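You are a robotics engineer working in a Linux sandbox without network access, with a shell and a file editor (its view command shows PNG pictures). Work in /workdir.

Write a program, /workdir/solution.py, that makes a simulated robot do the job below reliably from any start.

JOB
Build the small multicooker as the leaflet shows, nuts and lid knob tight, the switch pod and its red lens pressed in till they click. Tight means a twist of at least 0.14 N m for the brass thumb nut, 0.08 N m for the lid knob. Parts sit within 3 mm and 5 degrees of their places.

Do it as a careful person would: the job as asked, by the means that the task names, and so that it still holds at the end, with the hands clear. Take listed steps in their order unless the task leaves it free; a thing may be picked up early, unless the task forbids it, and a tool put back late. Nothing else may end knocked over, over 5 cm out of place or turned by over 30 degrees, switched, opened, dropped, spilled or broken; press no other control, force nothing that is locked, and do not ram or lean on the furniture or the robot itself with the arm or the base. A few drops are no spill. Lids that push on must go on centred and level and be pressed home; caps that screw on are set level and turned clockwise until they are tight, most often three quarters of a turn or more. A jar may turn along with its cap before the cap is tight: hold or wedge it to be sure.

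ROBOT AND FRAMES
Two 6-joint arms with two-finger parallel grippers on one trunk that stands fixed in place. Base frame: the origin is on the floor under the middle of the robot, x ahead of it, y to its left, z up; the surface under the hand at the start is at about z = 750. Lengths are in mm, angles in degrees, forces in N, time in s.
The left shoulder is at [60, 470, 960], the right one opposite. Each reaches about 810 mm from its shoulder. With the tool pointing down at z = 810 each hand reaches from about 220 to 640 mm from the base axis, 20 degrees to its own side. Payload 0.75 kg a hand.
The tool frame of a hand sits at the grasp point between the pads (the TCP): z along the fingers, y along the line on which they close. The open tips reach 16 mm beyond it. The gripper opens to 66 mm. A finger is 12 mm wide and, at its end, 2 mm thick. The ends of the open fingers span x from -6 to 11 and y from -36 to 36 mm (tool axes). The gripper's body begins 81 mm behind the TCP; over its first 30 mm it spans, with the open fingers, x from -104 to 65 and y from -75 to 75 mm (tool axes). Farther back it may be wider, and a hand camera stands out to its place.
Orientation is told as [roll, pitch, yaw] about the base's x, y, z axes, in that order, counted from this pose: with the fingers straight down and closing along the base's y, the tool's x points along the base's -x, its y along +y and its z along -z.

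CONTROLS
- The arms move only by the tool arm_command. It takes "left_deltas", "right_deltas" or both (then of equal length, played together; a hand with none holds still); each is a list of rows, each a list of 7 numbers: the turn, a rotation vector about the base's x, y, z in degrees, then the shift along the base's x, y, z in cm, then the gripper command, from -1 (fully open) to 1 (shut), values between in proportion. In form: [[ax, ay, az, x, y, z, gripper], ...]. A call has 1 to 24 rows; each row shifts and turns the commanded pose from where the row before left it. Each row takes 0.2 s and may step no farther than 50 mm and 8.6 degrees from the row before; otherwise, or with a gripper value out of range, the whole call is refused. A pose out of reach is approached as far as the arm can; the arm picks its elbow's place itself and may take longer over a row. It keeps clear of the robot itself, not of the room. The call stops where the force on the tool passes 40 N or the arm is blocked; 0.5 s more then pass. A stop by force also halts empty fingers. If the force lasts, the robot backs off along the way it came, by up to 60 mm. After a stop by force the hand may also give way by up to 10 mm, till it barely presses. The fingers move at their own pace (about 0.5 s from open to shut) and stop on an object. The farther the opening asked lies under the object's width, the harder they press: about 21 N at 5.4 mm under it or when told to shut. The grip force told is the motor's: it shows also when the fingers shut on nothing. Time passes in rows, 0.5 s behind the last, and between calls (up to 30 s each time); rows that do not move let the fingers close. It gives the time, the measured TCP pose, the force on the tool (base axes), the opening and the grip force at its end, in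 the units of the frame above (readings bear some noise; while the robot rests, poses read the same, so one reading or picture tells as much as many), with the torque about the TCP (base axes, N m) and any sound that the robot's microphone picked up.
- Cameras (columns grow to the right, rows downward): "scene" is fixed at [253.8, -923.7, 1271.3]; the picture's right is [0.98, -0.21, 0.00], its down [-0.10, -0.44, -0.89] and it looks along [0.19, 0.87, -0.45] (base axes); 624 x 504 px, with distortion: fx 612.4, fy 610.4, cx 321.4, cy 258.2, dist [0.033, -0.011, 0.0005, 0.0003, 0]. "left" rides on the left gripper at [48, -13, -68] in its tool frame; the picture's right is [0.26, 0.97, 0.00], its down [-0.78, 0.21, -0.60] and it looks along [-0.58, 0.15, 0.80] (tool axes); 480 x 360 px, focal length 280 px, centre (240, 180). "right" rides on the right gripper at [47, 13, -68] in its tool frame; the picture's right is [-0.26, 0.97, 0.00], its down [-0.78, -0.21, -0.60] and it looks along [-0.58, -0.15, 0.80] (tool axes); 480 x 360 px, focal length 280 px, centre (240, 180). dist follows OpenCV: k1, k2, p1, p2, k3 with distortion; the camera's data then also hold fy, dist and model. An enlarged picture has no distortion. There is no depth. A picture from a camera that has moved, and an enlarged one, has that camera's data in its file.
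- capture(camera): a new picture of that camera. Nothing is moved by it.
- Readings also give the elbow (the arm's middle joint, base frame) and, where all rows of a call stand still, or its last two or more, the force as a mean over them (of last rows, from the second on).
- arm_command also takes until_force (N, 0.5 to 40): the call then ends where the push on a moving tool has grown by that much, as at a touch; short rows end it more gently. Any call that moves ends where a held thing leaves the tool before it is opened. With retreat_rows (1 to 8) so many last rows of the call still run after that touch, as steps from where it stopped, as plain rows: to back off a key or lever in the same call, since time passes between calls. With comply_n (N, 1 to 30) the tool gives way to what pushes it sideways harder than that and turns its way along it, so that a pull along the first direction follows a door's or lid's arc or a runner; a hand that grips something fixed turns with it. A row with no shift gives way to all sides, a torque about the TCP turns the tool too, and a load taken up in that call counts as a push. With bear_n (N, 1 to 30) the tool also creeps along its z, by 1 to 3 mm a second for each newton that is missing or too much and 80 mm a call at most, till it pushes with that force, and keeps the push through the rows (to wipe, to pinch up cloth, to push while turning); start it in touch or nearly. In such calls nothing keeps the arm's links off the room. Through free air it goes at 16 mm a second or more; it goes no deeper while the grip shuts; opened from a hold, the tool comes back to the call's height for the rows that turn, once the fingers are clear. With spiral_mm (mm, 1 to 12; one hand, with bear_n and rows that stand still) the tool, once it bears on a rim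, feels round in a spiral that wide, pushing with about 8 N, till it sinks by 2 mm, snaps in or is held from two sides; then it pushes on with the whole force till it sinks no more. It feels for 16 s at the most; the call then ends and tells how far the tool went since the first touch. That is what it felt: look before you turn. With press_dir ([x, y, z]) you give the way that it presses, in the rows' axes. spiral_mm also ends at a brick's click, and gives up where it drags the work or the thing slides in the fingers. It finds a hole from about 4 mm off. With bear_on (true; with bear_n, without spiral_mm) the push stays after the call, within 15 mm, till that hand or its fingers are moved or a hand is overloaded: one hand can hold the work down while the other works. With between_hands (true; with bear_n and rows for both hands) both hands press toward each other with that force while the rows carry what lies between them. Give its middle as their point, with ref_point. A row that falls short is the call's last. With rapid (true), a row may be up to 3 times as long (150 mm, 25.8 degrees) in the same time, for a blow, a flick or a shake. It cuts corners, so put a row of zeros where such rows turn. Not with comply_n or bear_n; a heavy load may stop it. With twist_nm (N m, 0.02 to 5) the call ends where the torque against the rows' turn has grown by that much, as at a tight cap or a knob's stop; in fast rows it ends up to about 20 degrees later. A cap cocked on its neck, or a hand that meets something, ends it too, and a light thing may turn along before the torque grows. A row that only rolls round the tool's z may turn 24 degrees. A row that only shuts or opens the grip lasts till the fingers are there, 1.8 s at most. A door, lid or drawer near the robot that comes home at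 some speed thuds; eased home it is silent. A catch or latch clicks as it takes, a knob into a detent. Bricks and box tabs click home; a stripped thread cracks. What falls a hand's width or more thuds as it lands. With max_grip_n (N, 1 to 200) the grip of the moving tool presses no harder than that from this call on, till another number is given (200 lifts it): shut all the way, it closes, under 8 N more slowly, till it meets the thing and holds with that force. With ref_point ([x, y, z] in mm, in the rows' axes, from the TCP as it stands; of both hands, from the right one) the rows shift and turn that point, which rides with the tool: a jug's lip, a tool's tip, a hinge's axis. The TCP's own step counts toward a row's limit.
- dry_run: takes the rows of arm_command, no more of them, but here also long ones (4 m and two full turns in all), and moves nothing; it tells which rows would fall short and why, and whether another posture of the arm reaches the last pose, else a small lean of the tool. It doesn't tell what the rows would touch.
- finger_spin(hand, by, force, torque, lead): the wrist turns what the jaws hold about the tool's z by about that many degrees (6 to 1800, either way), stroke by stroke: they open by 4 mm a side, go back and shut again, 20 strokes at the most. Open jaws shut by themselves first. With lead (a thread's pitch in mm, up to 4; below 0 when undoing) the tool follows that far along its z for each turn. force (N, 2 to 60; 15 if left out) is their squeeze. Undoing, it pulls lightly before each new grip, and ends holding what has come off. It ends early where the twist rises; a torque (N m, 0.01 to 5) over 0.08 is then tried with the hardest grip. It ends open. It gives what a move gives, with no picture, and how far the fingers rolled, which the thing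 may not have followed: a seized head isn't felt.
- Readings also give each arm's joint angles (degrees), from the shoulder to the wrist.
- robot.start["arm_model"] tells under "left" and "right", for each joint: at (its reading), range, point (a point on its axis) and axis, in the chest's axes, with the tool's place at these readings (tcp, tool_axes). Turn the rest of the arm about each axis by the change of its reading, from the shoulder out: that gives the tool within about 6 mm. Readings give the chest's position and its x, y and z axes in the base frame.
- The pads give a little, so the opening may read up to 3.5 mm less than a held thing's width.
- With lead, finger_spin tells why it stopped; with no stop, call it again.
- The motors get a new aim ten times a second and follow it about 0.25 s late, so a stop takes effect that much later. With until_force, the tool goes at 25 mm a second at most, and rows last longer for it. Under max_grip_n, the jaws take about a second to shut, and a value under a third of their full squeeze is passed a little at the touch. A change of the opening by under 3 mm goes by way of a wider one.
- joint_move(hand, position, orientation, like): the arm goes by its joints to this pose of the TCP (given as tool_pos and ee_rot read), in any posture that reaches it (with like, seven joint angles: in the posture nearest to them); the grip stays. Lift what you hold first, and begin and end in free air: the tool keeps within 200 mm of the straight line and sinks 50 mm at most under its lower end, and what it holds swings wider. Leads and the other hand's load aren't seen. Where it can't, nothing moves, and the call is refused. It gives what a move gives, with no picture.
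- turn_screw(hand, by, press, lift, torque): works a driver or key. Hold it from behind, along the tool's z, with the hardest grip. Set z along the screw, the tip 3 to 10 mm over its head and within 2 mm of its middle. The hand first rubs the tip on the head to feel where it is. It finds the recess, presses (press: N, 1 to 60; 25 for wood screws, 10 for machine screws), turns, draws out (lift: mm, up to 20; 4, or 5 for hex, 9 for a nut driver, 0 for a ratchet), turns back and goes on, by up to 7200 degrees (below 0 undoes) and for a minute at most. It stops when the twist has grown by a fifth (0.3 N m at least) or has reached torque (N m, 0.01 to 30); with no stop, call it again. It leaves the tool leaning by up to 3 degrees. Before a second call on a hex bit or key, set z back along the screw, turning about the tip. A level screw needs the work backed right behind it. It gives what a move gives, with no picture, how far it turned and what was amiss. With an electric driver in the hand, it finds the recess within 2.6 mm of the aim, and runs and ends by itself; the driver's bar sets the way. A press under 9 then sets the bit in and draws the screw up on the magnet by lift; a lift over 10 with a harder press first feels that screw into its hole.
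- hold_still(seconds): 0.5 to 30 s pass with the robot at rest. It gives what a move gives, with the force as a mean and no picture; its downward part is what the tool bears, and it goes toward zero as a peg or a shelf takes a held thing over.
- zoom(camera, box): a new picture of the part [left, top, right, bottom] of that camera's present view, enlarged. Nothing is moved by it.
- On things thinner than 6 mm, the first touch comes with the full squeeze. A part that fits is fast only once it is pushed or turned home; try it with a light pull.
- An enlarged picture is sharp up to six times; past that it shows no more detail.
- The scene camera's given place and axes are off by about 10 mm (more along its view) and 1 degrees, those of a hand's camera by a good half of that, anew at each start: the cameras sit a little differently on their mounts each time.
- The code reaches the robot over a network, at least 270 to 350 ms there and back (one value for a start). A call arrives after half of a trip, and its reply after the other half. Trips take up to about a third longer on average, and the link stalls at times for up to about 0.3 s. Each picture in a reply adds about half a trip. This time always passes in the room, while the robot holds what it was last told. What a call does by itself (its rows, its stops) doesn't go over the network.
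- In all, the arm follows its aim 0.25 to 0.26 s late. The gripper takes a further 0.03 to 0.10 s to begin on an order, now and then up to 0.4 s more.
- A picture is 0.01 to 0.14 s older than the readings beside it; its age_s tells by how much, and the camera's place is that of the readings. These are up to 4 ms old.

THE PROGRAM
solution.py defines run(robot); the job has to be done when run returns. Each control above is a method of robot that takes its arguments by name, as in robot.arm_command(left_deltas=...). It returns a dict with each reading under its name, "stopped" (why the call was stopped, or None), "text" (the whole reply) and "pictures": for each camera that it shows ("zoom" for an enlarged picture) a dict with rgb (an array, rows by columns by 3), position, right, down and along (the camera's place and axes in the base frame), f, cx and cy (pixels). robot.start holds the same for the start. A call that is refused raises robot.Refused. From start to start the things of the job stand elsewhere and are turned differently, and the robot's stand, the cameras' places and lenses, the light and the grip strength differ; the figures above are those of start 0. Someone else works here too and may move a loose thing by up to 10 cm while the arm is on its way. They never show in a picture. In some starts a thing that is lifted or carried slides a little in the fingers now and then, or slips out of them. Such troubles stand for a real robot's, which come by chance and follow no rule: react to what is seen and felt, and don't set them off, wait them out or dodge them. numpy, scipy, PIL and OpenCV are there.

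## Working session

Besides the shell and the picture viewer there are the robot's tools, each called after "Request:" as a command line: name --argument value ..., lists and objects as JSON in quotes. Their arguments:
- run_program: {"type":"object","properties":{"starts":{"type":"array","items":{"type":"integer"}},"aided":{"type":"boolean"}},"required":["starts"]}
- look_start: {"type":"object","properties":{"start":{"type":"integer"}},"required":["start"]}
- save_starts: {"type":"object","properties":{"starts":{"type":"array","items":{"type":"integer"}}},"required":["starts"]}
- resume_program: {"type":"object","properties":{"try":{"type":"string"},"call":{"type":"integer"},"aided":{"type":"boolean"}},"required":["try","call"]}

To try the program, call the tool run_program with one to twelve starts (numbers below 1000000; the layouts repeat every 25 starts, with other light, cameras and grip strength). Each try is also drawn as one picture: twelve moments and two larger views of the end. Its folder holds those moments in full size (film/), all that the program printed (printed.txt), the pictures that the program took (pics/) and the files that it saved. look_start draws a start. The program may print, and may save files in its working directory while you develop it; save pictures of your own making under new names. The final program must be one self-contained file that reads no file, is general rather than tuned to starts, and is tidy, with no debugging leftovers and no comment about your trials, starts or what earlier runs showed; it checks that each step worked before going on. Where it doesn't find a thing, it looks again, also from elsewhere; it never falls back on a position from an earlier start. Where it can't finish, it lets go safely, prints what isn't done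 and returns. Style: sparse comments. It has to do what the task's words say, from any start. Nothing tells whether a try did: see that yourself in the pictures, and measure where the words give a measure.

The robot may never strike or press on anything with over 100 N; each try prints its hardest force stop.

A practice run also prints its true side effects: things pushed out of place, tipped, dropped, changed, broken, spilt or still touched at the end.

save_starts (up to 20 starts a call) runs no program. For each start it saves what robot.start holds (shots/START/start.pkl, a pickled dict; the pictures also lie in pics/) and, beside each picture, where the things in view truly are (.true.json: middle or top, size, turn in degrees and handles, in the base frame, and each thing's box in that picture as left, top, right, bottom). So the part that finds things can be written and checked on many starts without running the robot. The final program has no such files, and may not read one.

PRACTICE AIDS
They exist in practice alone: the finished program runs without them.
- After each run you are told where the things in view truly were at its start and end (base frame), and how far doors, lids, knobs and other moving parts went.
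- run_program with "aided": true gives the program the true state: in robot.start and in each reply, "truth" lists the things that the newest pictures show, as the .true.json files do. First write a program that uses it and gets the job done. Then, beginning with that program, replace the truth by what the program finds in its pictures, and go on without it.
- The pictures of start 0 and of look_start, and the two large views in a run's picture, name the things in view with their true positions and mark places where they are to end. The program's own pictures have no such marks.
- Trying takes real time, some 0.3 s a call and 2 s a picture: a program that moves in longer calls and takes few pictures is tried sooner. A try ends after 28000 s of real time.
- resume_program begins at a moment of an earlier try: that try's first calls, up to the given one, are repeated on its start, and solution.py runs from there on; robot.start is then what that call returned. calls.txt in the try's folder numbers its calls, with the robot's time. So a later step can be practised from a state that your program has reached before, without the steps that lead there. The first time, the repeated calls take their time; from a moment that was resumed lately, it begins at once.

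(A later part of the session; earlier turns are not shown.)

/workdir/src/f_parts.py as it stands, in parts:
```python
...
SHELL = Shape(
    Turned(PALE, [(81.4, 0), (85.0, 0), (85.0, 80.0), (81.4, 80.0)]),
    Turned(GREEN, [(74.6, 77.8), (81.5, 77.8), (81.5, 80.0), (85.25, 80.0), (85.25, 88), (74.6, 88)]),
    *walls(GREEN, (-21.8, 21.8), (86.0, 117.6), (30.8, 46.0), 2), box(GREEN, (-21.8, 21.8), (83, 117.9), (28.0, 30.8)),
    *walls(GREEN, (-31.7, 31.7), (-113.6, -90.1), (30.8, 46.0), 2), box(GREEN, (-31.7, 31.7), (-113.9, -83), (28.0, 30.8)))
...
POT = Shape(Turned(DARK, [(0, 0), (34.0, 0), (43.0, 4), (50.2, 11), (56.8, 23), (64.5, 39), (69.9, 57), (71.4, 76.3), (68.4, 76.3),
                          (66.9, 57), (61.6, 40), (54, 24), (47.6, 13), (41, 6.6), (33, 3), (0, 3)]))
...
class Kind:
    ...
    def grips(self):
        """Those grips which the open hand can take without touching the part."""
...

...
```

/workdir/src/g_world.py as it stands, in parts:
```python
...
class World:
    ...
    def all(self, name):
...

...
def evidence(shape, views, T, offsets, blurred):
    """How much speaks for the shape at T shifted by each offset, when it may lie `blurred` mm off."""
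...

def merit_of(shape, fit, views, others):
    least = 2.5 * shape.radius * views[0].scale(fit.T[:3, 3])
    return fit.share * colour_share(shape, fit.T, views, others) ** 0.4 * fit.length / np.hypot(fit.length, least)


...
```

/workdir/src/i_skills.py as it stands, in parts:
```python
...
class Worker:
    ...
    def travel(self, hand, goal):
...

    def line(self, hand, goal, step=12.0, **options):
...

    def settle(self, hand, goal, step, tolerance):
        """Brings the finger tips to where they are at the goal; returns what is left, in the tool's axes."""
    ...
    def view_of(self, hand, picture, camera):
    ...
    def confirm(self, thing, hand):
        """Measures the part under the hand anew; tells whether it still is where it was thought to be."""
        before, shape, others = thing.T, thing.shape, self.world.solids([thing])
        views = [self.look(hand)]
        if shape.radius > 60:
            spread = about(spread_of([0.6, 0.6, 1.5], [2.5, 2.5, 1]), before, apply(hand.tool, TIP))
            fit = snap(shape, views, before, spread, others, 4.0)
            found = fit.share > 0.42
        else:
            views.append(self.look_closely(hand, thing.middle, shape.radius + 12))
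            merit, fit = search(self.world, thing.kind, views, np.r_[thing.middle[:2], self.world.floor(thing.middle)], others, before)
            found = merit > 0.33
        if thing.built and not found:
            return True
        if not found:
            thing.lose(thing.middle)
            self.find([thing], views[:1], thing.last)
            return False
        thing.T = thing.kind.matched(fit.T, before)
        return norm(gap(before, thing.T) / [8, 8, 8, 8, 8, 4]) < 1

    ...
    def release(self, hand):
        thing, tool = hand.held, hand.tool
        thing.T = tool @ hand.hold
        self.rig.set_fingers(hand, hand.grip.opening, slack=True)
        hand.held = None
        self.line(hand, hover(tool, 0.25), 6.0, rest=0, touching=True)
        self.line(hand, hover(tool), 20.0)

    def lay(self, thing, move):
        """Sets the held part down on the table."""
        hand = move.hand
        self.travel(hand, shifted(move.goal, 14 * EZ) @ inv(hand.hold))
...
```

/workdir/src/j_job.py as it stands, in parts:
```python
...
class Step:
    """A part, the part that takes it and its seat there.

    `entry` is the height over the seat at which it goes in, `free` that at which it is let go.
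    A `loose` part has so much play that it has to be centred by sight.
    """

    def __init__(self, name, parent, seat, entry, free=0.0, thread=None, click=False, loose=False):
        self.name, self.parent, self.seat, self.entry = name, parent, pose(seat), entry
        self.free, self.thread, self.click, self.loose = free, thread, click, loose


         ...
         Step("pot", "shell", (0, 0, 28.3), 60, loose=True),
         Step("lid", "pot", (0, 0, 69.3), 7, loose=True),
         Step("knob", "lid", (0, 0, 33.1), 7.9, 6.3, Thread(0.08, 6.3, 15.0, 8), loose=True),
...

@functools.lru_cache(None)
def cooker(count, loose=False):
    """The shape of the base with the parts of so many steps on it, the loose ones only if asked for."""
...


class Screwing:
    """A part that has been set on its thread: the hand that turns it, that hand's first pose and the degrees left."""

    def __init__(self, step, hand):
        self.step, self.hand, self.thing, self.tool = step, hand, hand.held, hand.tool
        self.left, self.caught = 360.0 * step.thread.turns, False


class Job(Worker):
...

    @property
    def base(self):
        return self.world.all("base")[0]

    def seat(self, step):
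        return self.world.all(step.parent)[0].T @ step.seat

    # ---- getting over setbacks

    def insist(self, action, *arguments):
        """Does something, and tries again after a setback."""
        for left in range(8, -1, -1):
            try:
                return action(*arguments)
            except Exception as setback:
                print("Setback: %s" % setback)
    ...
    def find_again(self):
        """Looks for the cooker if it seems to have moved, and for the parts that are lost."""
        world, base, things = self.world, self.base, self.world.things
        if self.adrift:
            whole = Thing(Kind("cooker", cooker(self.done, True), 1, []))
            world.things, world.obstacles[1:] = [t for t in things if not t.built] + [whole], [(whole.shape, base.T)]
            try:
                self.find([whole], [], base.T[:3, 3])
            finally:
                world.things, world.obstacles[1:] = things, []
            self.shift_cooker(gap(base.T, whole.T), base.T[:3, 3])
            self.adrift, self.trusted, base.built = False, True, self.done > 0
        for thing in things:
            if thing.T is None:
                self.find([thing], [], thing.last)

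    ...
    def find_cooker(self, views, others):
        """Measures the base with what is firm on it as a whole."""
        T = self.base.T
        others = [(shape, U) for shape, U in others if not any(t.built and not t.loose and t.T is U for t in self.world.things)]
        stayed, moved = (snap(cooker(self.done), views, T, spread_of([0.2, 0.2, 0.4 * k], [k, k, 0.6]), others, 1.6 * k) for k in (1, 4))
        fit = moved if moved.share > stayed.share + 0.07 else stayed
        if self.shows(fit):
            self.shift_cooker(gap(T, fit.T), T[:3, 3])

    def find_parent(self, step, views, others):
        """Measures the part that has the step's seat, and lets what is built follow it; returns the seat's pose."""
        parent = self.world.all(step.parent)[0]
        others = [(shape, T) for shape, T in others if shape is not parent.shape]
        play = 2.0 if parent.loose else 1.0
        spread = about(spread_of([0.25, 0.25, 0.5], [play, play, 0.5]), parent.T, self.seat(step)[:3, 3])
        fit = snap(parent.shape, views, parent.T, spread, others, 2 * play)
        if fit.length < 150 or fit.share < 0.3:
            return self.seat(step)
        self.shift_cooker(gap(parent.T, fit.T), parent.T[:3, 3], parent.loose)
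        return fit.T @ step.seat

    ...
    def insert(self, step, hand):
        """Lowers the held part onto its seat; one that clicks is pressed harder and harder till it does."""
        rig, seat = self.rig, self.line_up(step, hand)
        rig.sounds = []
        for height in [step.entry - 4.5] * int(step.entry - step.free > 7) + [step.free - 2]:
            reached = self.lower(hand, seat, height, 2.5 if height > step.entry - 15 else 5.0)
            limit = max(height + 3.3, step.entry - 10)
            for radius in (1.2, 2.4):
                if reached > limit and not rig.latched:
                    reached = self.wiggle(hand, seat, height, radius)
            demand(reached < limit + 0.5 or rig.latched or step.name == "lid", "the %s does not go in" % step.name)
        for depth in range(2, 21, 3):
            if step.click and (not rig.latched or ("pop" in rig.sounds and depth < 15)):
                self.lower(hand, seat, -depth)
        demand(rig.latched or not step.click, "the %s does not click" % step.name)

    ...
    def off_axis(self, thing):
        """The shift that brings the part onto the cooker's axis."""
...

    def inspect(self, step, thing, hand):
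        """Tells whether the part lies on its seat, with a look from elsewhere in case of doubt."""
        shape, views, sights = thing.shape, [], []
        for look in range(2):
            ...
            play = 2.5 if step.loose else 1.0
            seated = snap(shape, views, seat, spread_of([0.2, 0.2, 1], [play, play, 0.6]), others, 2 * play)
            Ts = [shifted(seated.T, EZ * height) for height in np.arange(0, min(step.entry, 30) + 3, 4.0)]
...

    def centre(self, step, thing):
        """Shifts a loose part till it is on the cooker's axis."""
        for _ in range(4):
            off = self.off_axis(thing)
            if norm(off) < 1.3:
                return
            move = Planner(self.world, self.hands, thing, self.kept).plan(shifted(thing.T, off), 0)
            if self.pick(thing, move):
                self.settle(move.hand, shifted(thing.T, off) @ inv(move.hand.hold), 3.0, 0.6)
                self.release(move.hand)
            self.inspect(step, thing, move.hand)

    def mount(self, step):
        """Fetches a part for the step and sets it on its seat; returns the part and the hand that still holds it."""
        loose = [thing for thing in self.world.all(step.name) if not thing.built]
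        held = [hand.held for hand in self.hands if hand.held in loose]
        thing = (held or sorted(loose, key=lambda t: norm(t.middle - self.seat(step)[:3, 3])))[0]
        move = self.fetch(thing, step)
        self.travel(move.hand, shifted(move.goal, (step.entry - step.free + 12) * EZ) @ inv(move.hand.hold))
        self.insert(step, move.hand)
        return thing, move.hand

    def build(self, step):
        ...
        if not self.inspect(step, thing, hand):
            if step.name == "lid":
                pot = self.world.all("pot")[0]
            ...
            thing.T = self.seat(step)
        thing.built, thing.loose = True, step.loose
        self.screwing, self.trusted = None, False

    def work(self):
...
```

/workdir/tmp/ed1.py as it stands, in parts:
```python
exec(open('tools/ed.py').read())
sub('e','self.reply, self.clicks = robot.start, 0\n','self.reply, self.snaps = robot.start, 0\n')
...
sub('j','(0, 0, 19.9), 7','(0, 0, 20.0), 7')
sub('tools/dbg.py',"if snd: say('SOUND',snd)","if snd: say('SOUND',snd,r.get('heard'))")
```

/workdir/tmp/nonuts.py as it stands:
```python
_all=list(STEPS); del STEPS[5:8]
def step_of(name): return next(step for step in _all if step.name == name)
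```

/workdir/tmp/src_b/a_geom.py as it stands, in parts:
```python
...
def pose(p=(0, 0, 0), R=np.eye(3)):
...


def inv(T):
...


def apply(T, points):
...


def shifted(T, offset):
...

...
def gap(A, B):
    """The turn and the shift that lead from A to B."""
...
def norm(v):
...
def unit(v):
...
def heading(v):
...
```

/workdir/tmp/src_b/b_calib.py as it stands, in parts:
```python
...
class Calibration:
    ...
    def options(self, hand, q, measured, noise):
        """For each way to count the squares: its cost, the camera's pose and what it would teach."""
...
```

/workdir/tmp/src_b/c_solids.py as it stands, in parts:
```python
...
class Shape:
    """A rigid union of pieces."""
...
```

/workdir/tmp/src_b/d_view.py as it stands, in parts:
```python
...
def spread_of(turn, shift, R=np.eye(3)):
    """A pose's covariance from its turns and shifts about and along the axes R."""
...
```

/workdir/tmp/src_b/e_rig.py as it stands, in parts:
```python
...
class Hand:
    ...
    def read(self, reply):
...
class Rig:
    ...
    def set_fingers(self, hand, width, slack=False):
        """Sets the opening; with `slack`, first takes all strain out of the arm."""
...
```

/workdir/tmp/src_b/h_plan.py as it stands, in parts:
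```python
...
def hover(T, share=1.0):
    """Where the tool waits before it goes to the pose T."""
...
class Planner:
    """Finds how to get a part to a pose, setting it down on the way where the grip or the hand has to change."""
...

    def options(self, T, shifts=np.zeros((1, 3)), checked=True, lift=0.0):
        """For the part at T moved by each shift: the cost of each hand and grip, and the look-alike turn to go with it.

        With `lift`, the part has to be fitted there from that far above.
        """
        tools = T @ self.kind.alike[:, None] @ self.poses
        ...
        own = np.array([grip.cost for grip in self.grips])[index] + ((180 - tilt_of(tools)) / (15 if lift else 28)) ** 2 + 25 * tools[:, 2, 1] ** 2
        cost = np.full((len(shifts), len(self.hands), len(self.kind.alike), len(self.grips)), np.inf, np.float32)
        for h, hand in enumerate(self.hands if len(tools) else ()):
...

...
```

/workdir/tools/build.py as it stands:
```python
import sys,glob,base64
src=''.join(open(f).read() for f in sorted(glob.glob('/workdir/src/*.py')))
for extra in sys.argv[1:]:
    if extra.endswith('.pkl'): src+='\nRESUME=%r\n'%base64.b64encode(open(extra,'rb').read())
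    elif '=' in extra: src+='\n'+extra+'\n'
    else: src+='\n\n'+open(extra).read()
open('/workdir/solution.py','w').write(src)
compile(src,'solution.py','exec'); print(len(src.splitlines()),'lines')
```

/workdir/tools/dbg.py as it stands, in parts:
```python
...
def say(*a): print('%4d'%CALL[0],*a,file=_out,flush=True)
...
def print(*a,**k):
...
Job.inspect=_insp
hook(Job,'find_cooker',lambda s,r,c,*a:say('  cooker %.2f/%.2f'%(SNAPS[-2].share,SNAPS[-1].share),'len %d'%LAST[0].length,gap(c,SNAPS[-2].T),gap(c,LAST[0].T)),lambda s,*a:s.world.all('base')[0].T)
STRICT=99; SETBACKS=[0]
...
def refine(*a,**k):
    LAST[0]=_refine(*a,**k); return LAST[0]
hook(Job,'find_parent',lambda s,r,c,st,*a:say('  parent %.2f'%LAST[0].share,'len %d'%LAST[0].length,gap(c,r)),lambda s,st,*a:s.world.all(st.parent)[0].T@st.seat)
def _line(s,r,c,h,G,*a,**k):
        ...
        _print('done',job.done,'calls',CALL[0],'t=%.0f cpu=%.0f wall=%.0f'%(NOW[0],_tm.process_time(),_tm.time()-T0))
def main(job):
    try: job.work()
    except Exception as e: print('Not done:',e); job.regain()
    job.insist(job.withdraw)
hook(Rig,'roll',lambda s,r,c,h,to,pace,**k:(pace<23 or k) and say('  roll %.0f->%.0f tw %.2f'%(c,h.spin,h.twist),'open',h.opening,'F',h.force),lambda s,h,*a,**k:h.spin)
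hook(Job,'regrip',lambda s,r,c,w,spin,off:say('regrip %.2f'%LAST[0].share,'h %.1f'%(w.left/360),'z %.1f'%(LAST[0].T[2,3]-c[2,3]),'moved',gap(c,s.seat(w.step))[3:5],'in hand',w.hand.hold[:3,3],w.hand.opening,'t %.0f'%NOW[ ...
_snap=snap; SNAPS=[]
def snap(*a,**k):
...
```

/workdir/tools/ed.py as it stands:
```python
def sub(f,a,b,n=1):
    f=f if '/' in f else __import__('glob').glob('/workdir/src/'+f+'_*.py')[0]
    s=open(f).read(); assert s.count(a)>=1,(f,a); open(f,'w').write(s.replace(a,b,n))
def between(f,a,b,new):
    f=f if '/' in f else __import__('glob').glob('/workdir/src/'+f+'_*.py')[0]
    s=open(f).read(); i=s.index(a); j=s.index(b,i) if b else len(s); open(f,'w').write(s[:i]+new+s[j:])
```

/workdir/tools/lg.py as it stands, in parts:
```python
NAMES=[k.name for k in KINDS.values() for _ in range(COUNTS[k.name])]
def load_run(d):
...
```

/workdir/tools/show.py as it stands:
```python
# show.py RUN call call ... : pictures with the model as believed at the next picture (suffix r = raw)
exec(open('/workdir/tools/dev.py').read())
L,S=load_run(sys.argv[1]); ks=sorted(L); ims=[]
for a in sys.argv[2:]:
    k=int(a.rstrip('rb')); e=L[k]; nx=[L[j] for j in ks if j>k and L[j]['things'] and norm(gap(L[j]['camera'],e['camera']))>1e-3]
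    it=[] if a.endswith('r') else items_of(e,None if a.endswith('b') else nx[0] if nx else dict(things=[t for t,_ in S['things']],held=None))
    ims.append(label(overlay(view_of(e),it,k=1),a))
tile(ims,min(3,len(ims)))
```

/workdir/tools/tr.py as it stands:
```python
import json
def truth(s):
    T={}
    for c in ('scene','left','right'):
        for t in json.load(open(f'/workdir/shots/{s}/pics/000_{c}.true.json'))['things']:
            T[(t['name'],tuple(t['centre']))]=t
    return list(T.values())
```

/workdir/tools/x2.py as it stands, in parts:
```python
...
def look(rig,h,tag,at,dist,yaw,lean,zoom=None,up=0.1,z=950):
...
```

View /workdir/tmp/m.png

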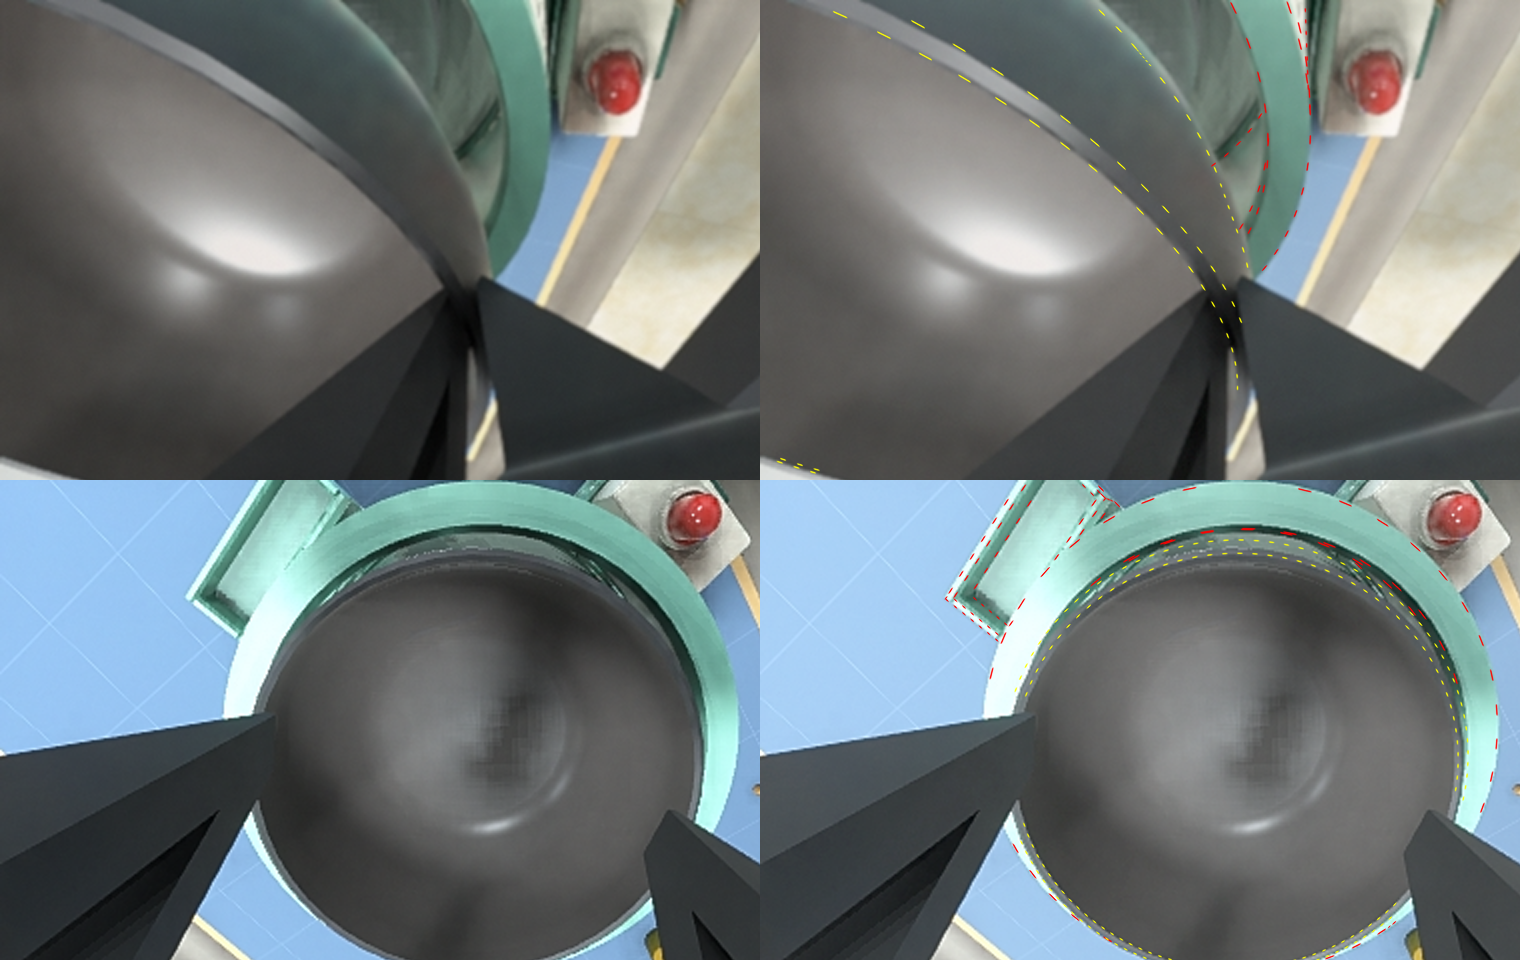

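```bash
cd /workdir && cat > tmp/e1.py <<'EOF'
exec(open('tools/ed.py').read())
sub('g','def merit_of','''def hunt(shape, views, T, spread, others, reach):
    """As `snap`, but also from the likeliest level shifts within reach, lest the lines catch on the wrong edges."""
    offsets = np.array(list(itertools.product(*[np.linspace(-reach, reach, 13)] * 2, [0])))
    scores = np.float32(evidence(shape, views, T, offsets, reach / 8)).reshape(13, 13)
    peaks = np.nonzero((scores >= cv2.dilate(scores, np.ones((3, 3)))).ravel())[0]
    fits = [refine(shape, views, shifted(T, offsets[k]), T, spread, others, 1.0) for k in peaks[np.argsort(-scores.ravel()[peaks])[:3]]]
    return max(fits + [snap(shape, views, T, spread, others, 0.6 * reach)], key=lambda fit: fit.share)


def merit_of''')
EOF
python tmp/e1.py; cat > tmp/x1.py <<'EOF'
exec(open('/workdir/tools/dev.py').read())
import time
L,S=load_run('034_start0'); ks=sorted(L)
for k in (270,285,301,320,339):
    e=L[k]; v=view_of(e); Ts=dict(zip(NAMES,e['things']))
    sh=Ts['shell']; t0=time.time()
    f=hunt(SHELL,[v],sh,spread_of([.25,.25,1],[2,2,.5]),[(POT,Ts['pot'])],4)
    seat=pose(f.T[:3,3]+[0,0,28.3])
    a=snap(POT,[v],seat,spread_of([.2,.2,1],[2.5,2.5,.6]),[(SHELL,f.T)],5)
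    b=hunt(POT,[v],seat,spread_of([.2,.2,1],[2.5,2.5,.6]),[(SHELL,f.T)],6)
    print(k,'shell %.2f'%f.share,f.T[:3,3],heading(f.T[:3,0]).round(1),'snap %.2f'%a.share,gap(seat,a.T)[3:],'hunt %.2f'%b.share,gap(seat,b.T)[3:],'%.1fs'%(time.time()-t0))
EOF
python tmp/x1.py
```

```text
270 shell 0.69 [411.93  86.93 783.03] 11.6 snap 0.81 [ 1.75  2.12 -1.27] hunt 0.81 [ 1.75  2.12 -1.26] 0.3s
285 shell 0.75 [412.52  86.65 783.08] 11.6 snap 0.59 [ 1.01 -1.88  0.56] hunt 0.65 [ 2.28 -0.88 -0.77] 0.4s
301 shell 0.67 [411.89  86.23 782.68] 11.9 snap 0.58 [ 2.45 -0.86  0.72] hunt 0.67 [ 3.53  0.3  -0.52] 0.4s
320 shell 0.73 [411.87  86.33 783.02] 10.5 snap 0.87 [ 1.79  1.2  -1.3 ] hunt 0.87 [ 1.79  1.2  -1.3 ] 0.4s
339 shell 0.71 [411.45  85.44 782.99] 10.6 snap 0.75 [-1.18 -3.01 -1.22] hunt 0.75 [-1.18 -3.01 -1.22] 0.3s
```

```bash
cd /workdir && cat > tmp/e1.py <<'EOF'
exec(open('tools/ed.py').read())
sub('h','def options(self, T, shifts=np.zeros((1, 3)), checked=True, lift=0.0):','def options(self, T, shifts=np.zeros((1, 3)), checked=True, lift=0.0, push=None):')
sub('h','''        With `lift`, the part has to be fitted there from that far above.
''','''        With `lift`, the part has to be fitted there from that far above; with `push`, the fingers are to close that way.
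''')
sub('h','''        cost = np.full((len(shifts), len(self.hands)''','''        if push is not None:
            own += 100 * (1 - np.abs(tools[:, :3, 1] @ push)) + 4 * ((tools[:, :3, 3] - T[:3, 3]) @ push > 30)
        cost = np.full((len(shifts), len(self.hands)''')
sub('i','''        if thing.built and not found:
            return True
''','')
between('j','    def centre','    def mount','''    def centre(self, step, thing):
        """Brings a loose part onto the cooker's axis: the fingers close about that place, but short of a grip."""
        for _ in range(5):
            off = self.off_axis(thing)
            if norm(off) < 1.6:
                return
            planner = Planner(self.world, self.hands, thing, self.kept)
            cost, turn = (a[0] for a in planner.options(shifted(thing.T, off), push=unit(off)))
            h, g = np.unravel_index(cost.argmin(), cost.shape)
            hand, grip = self.hands[h], planner.grips[g]
            goal = shifted(thing.T, off) @ thing.kind.alike[turn[h, g]] @ grip.T
            hand.width = grip.opening + 2 * norm(off)
            self.travel(hand, hover(goal))
            self.look(hand)
            self.settle(hand, hover(goal, 0.3), 20.0, 2.5)
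            self.settle(hand, goal, 8.0, 0.6)
            for width in (grip.width + 1.5, grip.opening):
                self.rig.set_fingers(hand, width)
            self.back_off(hand)
            self.inspect(step, thing, hand)

''')
sub('i','''        hand.held = None
        self.line(hand, hover(tool, 0.25), 6.0, rest=0, touching=True)
''','''        hand.held = None
        self.back_off(hand)

    def back_off(self, hand):
        tool = hand.tool
        self.line(hand, hover(tool, 0.25), 6.0, rest=0, touching=True)
''')
sub('i','''        thing, tool = hand.held, hand.tool
        thing.T = tool @ hand.hold
''','''        hand.held.T = hand.tool @ hand.hold
''')
sub('j','''        stayed, moved = (snap(cooker(self.done), views, T, spread_of([0.2, 0.2, 0.4 * k], [k, k, 0.6]), others, 1.6 * k) for k in (1, 4))
''','''        stayed = snap(cooker(self.done), views, T, spread_of([0.2, 0.2, 0.4], [1, 1, 0.6]), others, 1.6)
        moved = hunt(cooker(self.done), views, T, spread_of([0.2, 0.2, 1.6], [4, 4, 0.6]), others, 8.0)
''')
sub('j','fit = snap(parent.shape, views, parent.T, spread, others, 2 * play)','fit = (hunt if parent.loose else snap)(parent.shape, views, parent.T, spread, others, 2 * play)')
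sub('j','seated = snap(shape, views, seat, spread_of([0.2, 0.2, 1], [play, play, 0.6]), others, 2 * play)','seated = hunt(shape, views, seat, spread_of([0.2, 0.2, 1], [play, play, 0.6]), others, 2.4 * play)')
sub('tools/dbg.py',"say('  cooker %.2f/%.2f'%(SNAPS[-2].share,SNAPS[-1].share),'len %d'%LAST[0].length,gap(c,SNAPS[-2].T),gap(c,LAST[0].T))","say('  cooker %.2f/%.2f'%(SNAPS[-3].share,SNAPS[-1].share),'len %d'%SNAPS[-1].length,gap(c,SNAPS[-3].T)[2:],gap(c,SNAPS[-1].T)[2:])")
sub('tools/dbg.py',"say('  parent %.2f'%LAST[0].share,'len %d'%LAST[0].length,gap(c,r))","say('  parent %.2f'%SNAPS[-1].share,'len %d'%SNAPS[-1].length,gap(c,r))")
open('tools/dbg.py','a').write('''_hunt=hunt
def hunt(*a,**k):
    SNAPS.append(_hunt(*a,**k)); return SNAPS[-1]
''')
open('tmp/x2.py','w').write('''def main(job):
    pot=job.world.all('pot')[0]
    job.inspect(step_of('pot'),pot,job.hands[0])
    job.centre(step_of('pot'),pot)
    job.work()
''')
EOF
python tmp/e1.py && python tools/build.py tools/dbg.py runs/034_start0/state_339.pkl tmp/nonuts.py STRICT=2 STOP=11 tmp/x2.py
```

```text
2480 lines
```

Request:
resume_program --try "034_start0" --call 339

```text
start 0: the program ran to its end; ended at 802 s after 54 calls; force stops 0; side effects: none; picture: runs/035_start0/film.png
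truly, at the start (base frame, mm): ceramic spacer middle [336.0, 174.0, 769.0], turned -58.0 degrees; ceramic spacer middle [300.0, 142.0, 769.0], turned -96.0 degrees; ceramic spacer middle [590.0, 161.0, 769.0], turned 115.0 degrees; coil spring middle [495.0, 175.0, 770.0], turned 6.0 degrees; heating plate middle [348.0, 380.0, 769.0], turned -90.0 degrees; round thermostat middle [387.0, 153.0, 774.0], turned 61.0 degrees; cooker shell middle [535.0, 332.0, 806.0], turned -90.0 degrees; small black pot middle [557.0, -160.0, 800.0], turned -166.0 degrees; steel lid middle [337.0, -390.0, 782.0], turned -115.0 degrees; drip cup middle [594.0, -439.0, 768.0], turned -92.0 degrees; paddle holder middle [613.0, -385.0, 785.0], turned -19.0 degrees; rice paddle middle [593.0, 29.0, 829.0], turned -90.0 degrees; brass thumb nut middle [430.0, -95.0, 771.0], turned 12.0 degrees; brass thumb nut middle [288.0, 22.0, 771.0], turned -64.0 degrees; brass thumb nut middle [406.0, -258.0, 771.0], turned 176.0 degrees; switch pod middle [596.0, -304.0, 785.0], turned -12.0 degrees
truly, at the end (base frame, mm): cooker shell middle [408.0, 88.0, 826.0], turned -79.0 degrees; small black pot middle [409.0, 86.0, 848.0], turned -118.0 degrees; steel lid middle [409.0, 87.0, 900.0], turned 1.0 degrees; drip cup middle [594.0, -439.0, 768.0], turned -92.0 degrees; paddle holder middle [613.0, -385.0, 785.0], turned -19.0 degrees; rice paddle middle [594.0, 29.0, 829.0], turned -90.0 degrees; brass thumb nut middle [430.0, -95.0, 771.0], turned 12.0 degrees; brass thumb nut middle [406.0, -258.0, 771.0], turned 176.0 degrees; switch pod middle [298.0, 66.0, 797.0], turned -80.0 degrees; pilot lens middle [301.0, 67.0, 825.0], turned -74.0 degrees; lid knob middle [290.0, -157.0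, 774.0], turned 53.0 degrees; cooker base middle [387.0, 83.0, 785.0], turned -79.0 degrees; cooker kit board middle [450.0, 30.0, 769.0], turned -90.0 degrees
done 11 calls 393 t=801 cpu=18 wall=153
```

```bash
cd /workdir && cat runs/035_start0/trace.txt
```

```text
 340 travel left [399.  56. 977.] err [ 0.2  0.4 -0.1 -2.2  0.1 -1.3]
 341   cooker 0.73/0.67 len 1620 [-0.1  1.8 -1.1  0.5] [-0.1  1.8 -1.   0.6]
 341   parent 0.80 len 1279 [ 0.3 -0.2  0.4 -1.   1.1  0.4]
 341 inspect 0.74/0.77 [ 0.  -0.4 -3.2 -1. ] [ 0.9 -2.5 -0.   1.7  0.7 -0.9]
 341   off axis pot [0.4 3.2]
 343 travel right [402.   9. 952.] err [ 0.1  0.2  0.2 -2.5  2.1 -1.1]
 346   settle [ 1.4  1.8 -2.1] 2
 349   settle [-0.1  0.5  0.4] 3
 352   touch [ 0.   0.2  0.4 -0.5  0.7 -0.4] F [ 0.5  0.2 -2. ]
 355 travel left [388.  98. 977.] err [ 0.2 -0.2 -0.2 -3.2 -1.3 -1.4]
 356   cooker 0.53/0.56 len 2219 [ 0.   0.5 -0.1  0.5] [0.  0.3 0.4 0. ]
 356   parent 0.68 len 1181 [-0.1 -0.3 -0.1 -0.8  0.8  0.5]
 356 inspect 0.85/0.85 [ 0.  -0.1 -1.4 -1. ] [ 0.1  0.1  0.   0.   0.  -0.4]
 356   off axis pot [0.1 1.4]
 356 ===== lid t=722 cpu=9 wall=48
 356 PICK lid right [ 341. -390.  784.] tilt 30 -> seat tilt 30
 358 travel right [ 328. -367.  856.] err [ 0.1  0.4  0.1 -1.7  0.7 -3.7]
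 359 confirm lid True [ 0.3  0.1 -0.  -0.6  0.5 -1.1] tilt 0 drift [ 0.  -0.   0.   0.1  0.2 -0. ]
 360   settle [-2.   0.4 -0.5] 1
 364   settle [ 0.5 -0.8 -0.3] 4
 365 picked True open 21.3 of 22.0
 367 travel right [410.  82. 938.] err [-0.1  0.3 -0.2  0.3 -2.4 -2.6]
 368   size_up 0.66 len 725 [-0.  -0.1  0.   1.3 -0.2  0.3] open 21.3
 368   cooker 0.00/0.00 len 0 [0. 0. 0. 0.] [0.  2.7 8.  0. ]
 368   parent 0.00 len 0 [0. 0. 0. 0. 0. 0.]
 370   size_up 0.67 len 726 [ 0.  -0.1 -0.   1.4 -0.2  0.3] open 21.3
 370   parent 0.00 len 0 [0. 0. 0. 0. 0. 0.]
 372   size_up 0.69 len 725 [-0.1 -0.1  0.   1.3 -0.2  0.4] open 21.3
 372   parent 0.00 len 0 [0. 0. 0. 0. 0. 0.]
 372 lined up [ 0.3  0.4  0.   0.6 -0.6 13. ]
 373   touch [ 0.   0.2 -0.1  0.3 -0.8  0.6] F [-2.3 -3.4  0.4]
 375   touch [-0.  -0.  -0.   0.3 -0.2  2.1] F [ 5.3  9.2 -0.4]
 378 travel left [ 413.  111. 1023.] err [-0.1 -0.2 -0.2  1.8  1.3  0.7]
 379   cooker 0.71/0.75 len 878 [-0.   1.5 -0.4  0.3] [-0.1  1.6 -0.9  0.3]
 379   parent 0.96 len 192 [-0.  -0.  -0.  -0.4  5.  -0.2]
 379 inspect 0.82/0.82 [-0.  -1.4 -5.9 -0.8] [-0.   0.  -0.  -0.  -0.3 -0.7]
 379 built lid
 379   off axis lid [2.  2.4]
 380 travel left [416.  84. 980.] err [-0.1 -0.1  0.3 -0.5  0.9  0.3]
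 382   settle [2.2 0.3 2.2] 1
 387   settle [-0.6 -0.9 -2.5] 5
 390   touch [ 0.1  0.  -0.   1.1 -0.8 -0.1] F [ 0.5 -0.9 -2.9]
 392 travel left [ 404.  110. 1024.] err [ 0.1  0.1 -0.3  1.6  0.6 -0.4]
 393   cooker 0.75/0.78 len 606 [-0.  -0.2 -0.4  0.4] [-0.  -0.2 -0.5  0.4]
 393   parent 0.52 len 268 [ 0.1 -0.   0.  -0.4  1.1  0.2]
 393 inspect 0.78/0.78 [-0.   0.8 -4.  -0.7] [-0.1  0.1 -0.   0.  -0.2 -0.6]
 393   off axis lid [ 0.1 -0.7]
 393 ===== knob t=801 cpu=18 wall=153
 393 ===== end t=801 cpu=18 wall=153
```

```bash
cd /workdir && cat > tmp/e1.py <<'EOF'
exec(open('tools/ed.py').read())
between('j','@functools.lru_cache(None)','class Screwing','''@functools.lru_cache(4)
def union(parts):
    """The shape made of these shapes at their offsets."""
    return Shape(*[piece.moved(np.array(offset)) for shape, offset in parts for piece in shape.pieces])


''')
sub('j','''    # ---- getting over setbacks''','''    def cooker(self, loose=False):
        """The shape of what is built, the loose parts only if asked for."""
        parts = [t for t in self.world.things if t is self.base or (t.built and (loose or not t.loose))]
        return union(tuple((t.shape, tuple(np.round(apply(inv(self.base.T), t.T[:3, 3]), 2))) for t in parts))

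    # ---- getting over setbacks''')
sub('j','cooker(self.done, True), 1, []','self.cooker(True), 1, []')
sub('j','snap(cooker(self.done), views','snap(self.cooker(), views')
sub('j','hunt(cooker(self.done), views','hunt(self.cooker(), views')
sub('j','if fit.length < 150 or fit.share < 0.3:','if fit.length < 150 or fit.share < 0.3 or step.blind:')
sub('j','or step.name == "lid", "the','or step.blind, "the')
sub('j','if step.name == "lid":','if step.blind:')
sub('j','''        self.free, self.thread, self.click, self.loose = free, thread, click, loose
''','''        self.free, self.thread, self.click, self.loose, self.blind = free, thread, click, loose, blind
''')
sub('j','loose=False):\n        self.name','loose=False, blind=False):\n        self.name')
sub('j','centred by sight.','centred by sight; a `blind` one hides its seat.')
sub('j','(0, 0, 69.3), 7, loose=True)','(0, 0, 69.3), 7, loose=True, blind=True)')
sub('j','''        thing.built, thing.loose = True, step.loose
''','''        thing.built, thing.loose = True, step.loose
''')
open('tmp/x2.py','w').write('''def main(job):
    pot=job.world.all('pot')[0]; pot.T=pose(np.r_[job.world.all('lid')[0].T[:2,3],pot.T[2,3]])
    job.work()
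''')
EOF
python tmp/e1.py && python tools/build.py tools/dbg.py runs/035_start0/state_393.pkl tmp/nonuts.py STRICT=1 STOP=12 tmp/x2.py
```

```text
2481 lines
```

Request:
resume_program --try "035_start0" --call 393

```text
start 0: the program ran to its end; ended at 1085 s after 113 calls; force stops 0; side effects: none; picture: runs/036_start0/film.png
truly, at the start (base frame, mm): ceramic spacer middle [336.0, 174.0, 769.0], turned -58.0 degrees; ceramic spacer middle [300.0, 142.0, 769.0], turned -96.0 degrees; ceramic spacer middle [590.0, 161.0, 769.0], turned 115.0 degrees; coil spring middle [495.0, 175.0, 770.0], turned 6.0 degrees; heating plate middle [348.0, 380.0, 769.0], turned -90.0 degrees; round thermostat middle [387.0, 153.0, 774.0], turned 61.0 degrees; cooker shell middle [535.0, 332.0, 806.0], turned -90.0 degrees; small black pot middle [557.0, -160.0, 800.0], turned -166.0 degrees; steel lid middle [337.0, -390.0, 782.0], turned -115.0 degrees; drip cup middle [594.0, -439.0, 768.0], turned -92.0 degrees; paddle holder middle [613.0, -385.0, 785.0], turned -19.0 degrees; rice paddle middle [593.0, 29.0, 829.0], turned -90.0 degrees; brass thumb nut middle [430.0, -95.0, 771.0], turned 12.0 degrees; brass thumb nut middle [288.0, 22.0, 771.0], turned -64.0 degrees; brass thumb nut middle [406.0, -258.0, 771.0], turned 176.0 degrees; switch pod middle [596.0, -304.0, 785.0], turned -12.0 degrees
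truly, at the end (base frame, mm): cooker shell middle [408.0, 88.0, 826.0], turned -79.0 degrees; small black pot middle [409.0, 87.0, 848.0], turned -118.0 degrees; steel lid middle [409.0, 87.0, 900.0], turned 0.0 degrees; drip cup middle [594.0, -439.0, 768.0], turned -92.0 degrees; paddle holder middle [613.0, -385.0, 785.0], turned -19.0 degrees; rice paddle middle [594.0, 29.0, 829.0], turned -90.0 degrees; brass thumb nut middle [430.0, -95.0, 771.0], turned 12.0 degrees; brass thumb nut middle [403.0, 281.0, 771.0], turned -35.0 degrees; switch pod middle [298.0, 66.0, 797.0], turned -80.0 degrees; pilot lens middle [301.0, 67.0, 825.0], turned -74.0 degrees; lid knob middle [409.0, 87.0, 927.0], turned -153.0 degrees; cooker base middle [387.0, 83.0, 785.0], turned -79.0 degrees; cooker kit board middle [450.0, 30.0, 769.0], turned -90.0 degrees
Setback: the knob does not show on its thread
Setback: the knob cannot be found
done 11 calls 506 t=1084 cpu=41 wall=336
```

```bash
cd /workdir && cat runs/036_start0/trace.txt
```

```text
 393 ===== knob t=0 cpu=3 wall=1
 393 PICK knob right [ 294. -158.  774.] tilt 0 -> [298. -51. 762.] tilt 0
 395 travel right [ 296. -155.  853.] err [-0.3  0.1 -0.3 -0.3  0.2 -0.7]
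 397   search 0.46 share 0.56
 397 confirm knob True [-0.1  0.2 -0.  -0.1  0.2  0.2] tilt 0 drift [ 0.1  0.   0.  -0.1 -0.7  0.3]
 398   settle [ 0.2 -0.1 -0.2] 1
 400   settle [0.9 0.1 0.8] 2
 401 picked True open 32.5 of 33.6
 402 travel right [301. -51. 808.] err [-0.  -0.2  0.   1.9  0.9  1. ]
 403   size_up 0.49 len 1291 [-0.6  0.1 -0.   1.1  0.1  0.5] open 32.5
 405   touch [ 0.1  0.1 -0.1  0.3  0.5  1.1] F [-1.6 -3.8  1.3]
 407   touch [-0.  -0.1  0.1  0.2  0.  -0.1] F [ 0.6  0.4 -2.6]
 408 PICK knob left [298. -51. 774.] tilt 0 -> seat tilt 0
 411 travel left [298. -51. 852.] err [-0.1 -0.1  0.  -0.6 -0.3  3.9]
 413   search 0.47 share 0.50
 413 confirm knob True [ 0.3  0.  -0.   0.1  0.3  0.2] tilt 0 drift [ 0.  -0.  -0.   0.1  0.  -0.5]
 414   settle [1.5 0.8 1.6] 1
 416   settle [-0.7 -0.8 -0.1] 2
 417 picked True open 32.8 of 33.6
 418 travel left [413.  86. 963.] err [ 0.2 -0.1  0.2  1.6  1.5 -0.2]
 420   size_up 0.57 len 1484 [ 0.4 -0.   0.  -0.6 -0.2 -0.1] open 32.8
 420   cooker 0.79/0.85 len 836 [ 0.1 -1.2  0.4  0.4] [ 0.2 -0.9  0.4  0.5]
 420   parent 0.56 len 1059 [ 0.1  0.2  0.   1.6 -0.1 -1. ]
 422   size_up 0.55 len 1455 [ 0.3  0.   0.  -0.6 -0.2 -0.1] open 32.8
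 422   parent 0.47 len 512 [ 0.   0.2  0.   0.1  0.  -0.8]
 422 lined up [-0.1 -0.1  0.   0.6  0.2 13.9]
 423   touch [-0.1 -0.   0.1  0.9 -0.5 -0.1] F [ 0.9 -0.3  2.1]
 424   roll -42->160 tw 0.08 open 32.8 F [-1.1 -0.1  2.9]
 427 ## Setback: the knob does not show on its thread
 428   touch [ 0.2  0.1  0.2  0.5 -0.1  0.3] F [-5.8  6.5 -2.1]
 428 ===== knob t=880 cpu=12 wall=99
 428 PICK knob left [413.  86. 932.] tilt 0 -> seat tilt 0
 429 travel left [ 413.   86. 1009.] err [ 0.5 -0.2 -0.1  0.3  0.8 -0.8]
 431   search 0.33 share 0.38
 431   detect knob 0.00 None
 432 travel left [358.  71. 973.] err [ 0.3  0.1 -0.4 -0.5 -1.1 -0.7]
 433   detect knob 0.17 [356. 186. 779.]
 434 travel left [418. 107. 973.] err [ 0.1 -0.1 -0.1 -0.3  0.6  0.8]
 435   detect knob 0.17 [356. 186. 779.]
 436 travel left [368. 157. 973.] err [ 0.1 -0.1 -0.1 -0.5 -0.9  0.6]
 437   detect knob 0.00 None
 438 travel left [403.  84. 962.] err [-0.   0.   0.  -0.1 -1.  -0.1]
 439   detect knob 0.00 None
 440 travel left [318. 157. 973.] err [ 0.1 -0.3  0.3 -0.9  0.9 -0.2]
 441   detect knob 0.00 None
 442 travel left [418. 157. 973.] err [ 0.  -0.2 -0.1 -0.2  1.2  0.1]
 443   detect knob 0.00 None
 444 travel left [357.  70. 973.] err [-0.1  0.1 -0.4 -1.3 -1.7  0.7]
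 445   detect knob 0.00 None
 446 travel left [453.  84. 962.] err [-0.2 -0.2  0.4  2.8  3.2  0.1]
 447   detect knob 0.44 [518.  81. 772.]
 448 travel left [531.  94. 887.] err [ 0.1 -0.  -0.2 -1.1 -1.1  1.2]
 450   detect knob 0.00 None
 451 travel left [362.  99. 973.] err [-0.1  0.1 -0.4 -0.2 -3.3 -1.2]
 452   detect knob 0.00 None
 453 travel left [394. 229. 973.] err [ 0.  -0.1 -0.  -1.3 -0.8  2.1]
 454   detect knob 0.09 [380. 198. 762.]
 456 travel right [ 395. -134.  965.] err [ 0.1  0.1  0.  -2.4  1.3  0.7]
 457   detect knob 0.18 [396.  12. 779.]
 458 travel right [276.  -4. 965.] err [ 0.1 -0.3  0.  -1.5 -0.7 -1.9]
 459   detect knob 0.09 [380. 198. 762.]
 460 travel right [ 372. -416.  955.] err [-0.2 -0.4 -0.6  3.3  0.  -0.5]
 461   detect knob 0.00 None
 463 travel left [283. 421. 973.] err [ 0.1  0.4  0.2 -0.4  0.4 -3.3]
 464   detect knob 0.00 None
 465 travel left [558. 496. 961.] err [-0.   0.2  0.3 -2.   2.2  2.3]
 466   detect knob 0.00 None
 468 travel right [ 555. -408.  943.] err [ 0.2 -0.1  0.1  0.1 -2.5  0.3]
 469   detect knob 0.00 None
 471 travel left [282. 145. 973.] err [ 0.3 -0.  -0.3 -0.5 -1.1 -3.4]
 472   detect knob 0.08 [377. 199. 788.]
 474 travel right [ 295. -309.  965.] err [-0.6  0.5 -0.3 -0.7 -2.5 -2.9]
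 475   detect knob 0.00 None
 476 travel right [ 614. -180.  955.] err [-0.  -0.1 -0.1  0.6 -0.8 -0.5]
 477   detect knob 0.01 [ 665. -170.  765.]
 480 travel left [362. 502. 961.] err [-0.1  0.5  0.1  2.3 -1.1 -3. ]
 481   detect knob 0.01 [421. 518. 767.]
 482 travel left [568. 357. 973.] err [-0.4 -0.  -0.2  0.5 -1.4  2.3]
 483   detect knob 0.03 [602. 328. 774.]
 484 travel left [544.  70. 916.] err [-0.3  0.2 -0.3 -2.8 -1.4 -1.2]
 485   detect knob 0.02 [645. -13. 761.]
 487 travel right [374. -29. 876.] err [ 0.1 -0.1  0.1 -1.6  1.6  0.9]
 489   detect knob 0.00 None
 491 travel left [346. 189. 887.] err [-0.   0.1  0.1 -0.5 -1.1  0.8]
 493   detect knob 0.15 [361. 178. 772.]
 495 travel right [ 208. -246.  953.] err [-0.5  0.3  0.1 -0.8 -2.4 -0.5]
 496   detect knob 0.04 [ 213. -203.  767.]
 497 travel right [ 363. -530.  953.] err [-0.1  0.3 -0.3  0.6 -2.8  0.7]
 498   detect knob 0.00 [ 411. -559.  760.]
 499 travel right [ 559. -448.  953.] err [-0.2  0.1  0.1 -1.1 -2.   0.2]
 500   detect knob 0.24 [ 606. -428.  768.]
 501 travel right [ 586. -438.  869.] err [ 0.  -0.1  0.1 -1.7 -0.9  1.4]
 503   detect knob 0.24 [ 605. -428.  768.]
 505 travel left [285. 340. 973.] err [ 0.2  0.4 -0.1  1.7 -1.3 -2.3]
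 506 ## Setback: the knob cannot be found
 506 ===== end t=1084 cpu=41 wall=336
```

```bash
cd /workdir && python tools/show.py 036_start0 397 403 420b 422 427b 431b 413r 427r 431r
```

```text
(no output)
```

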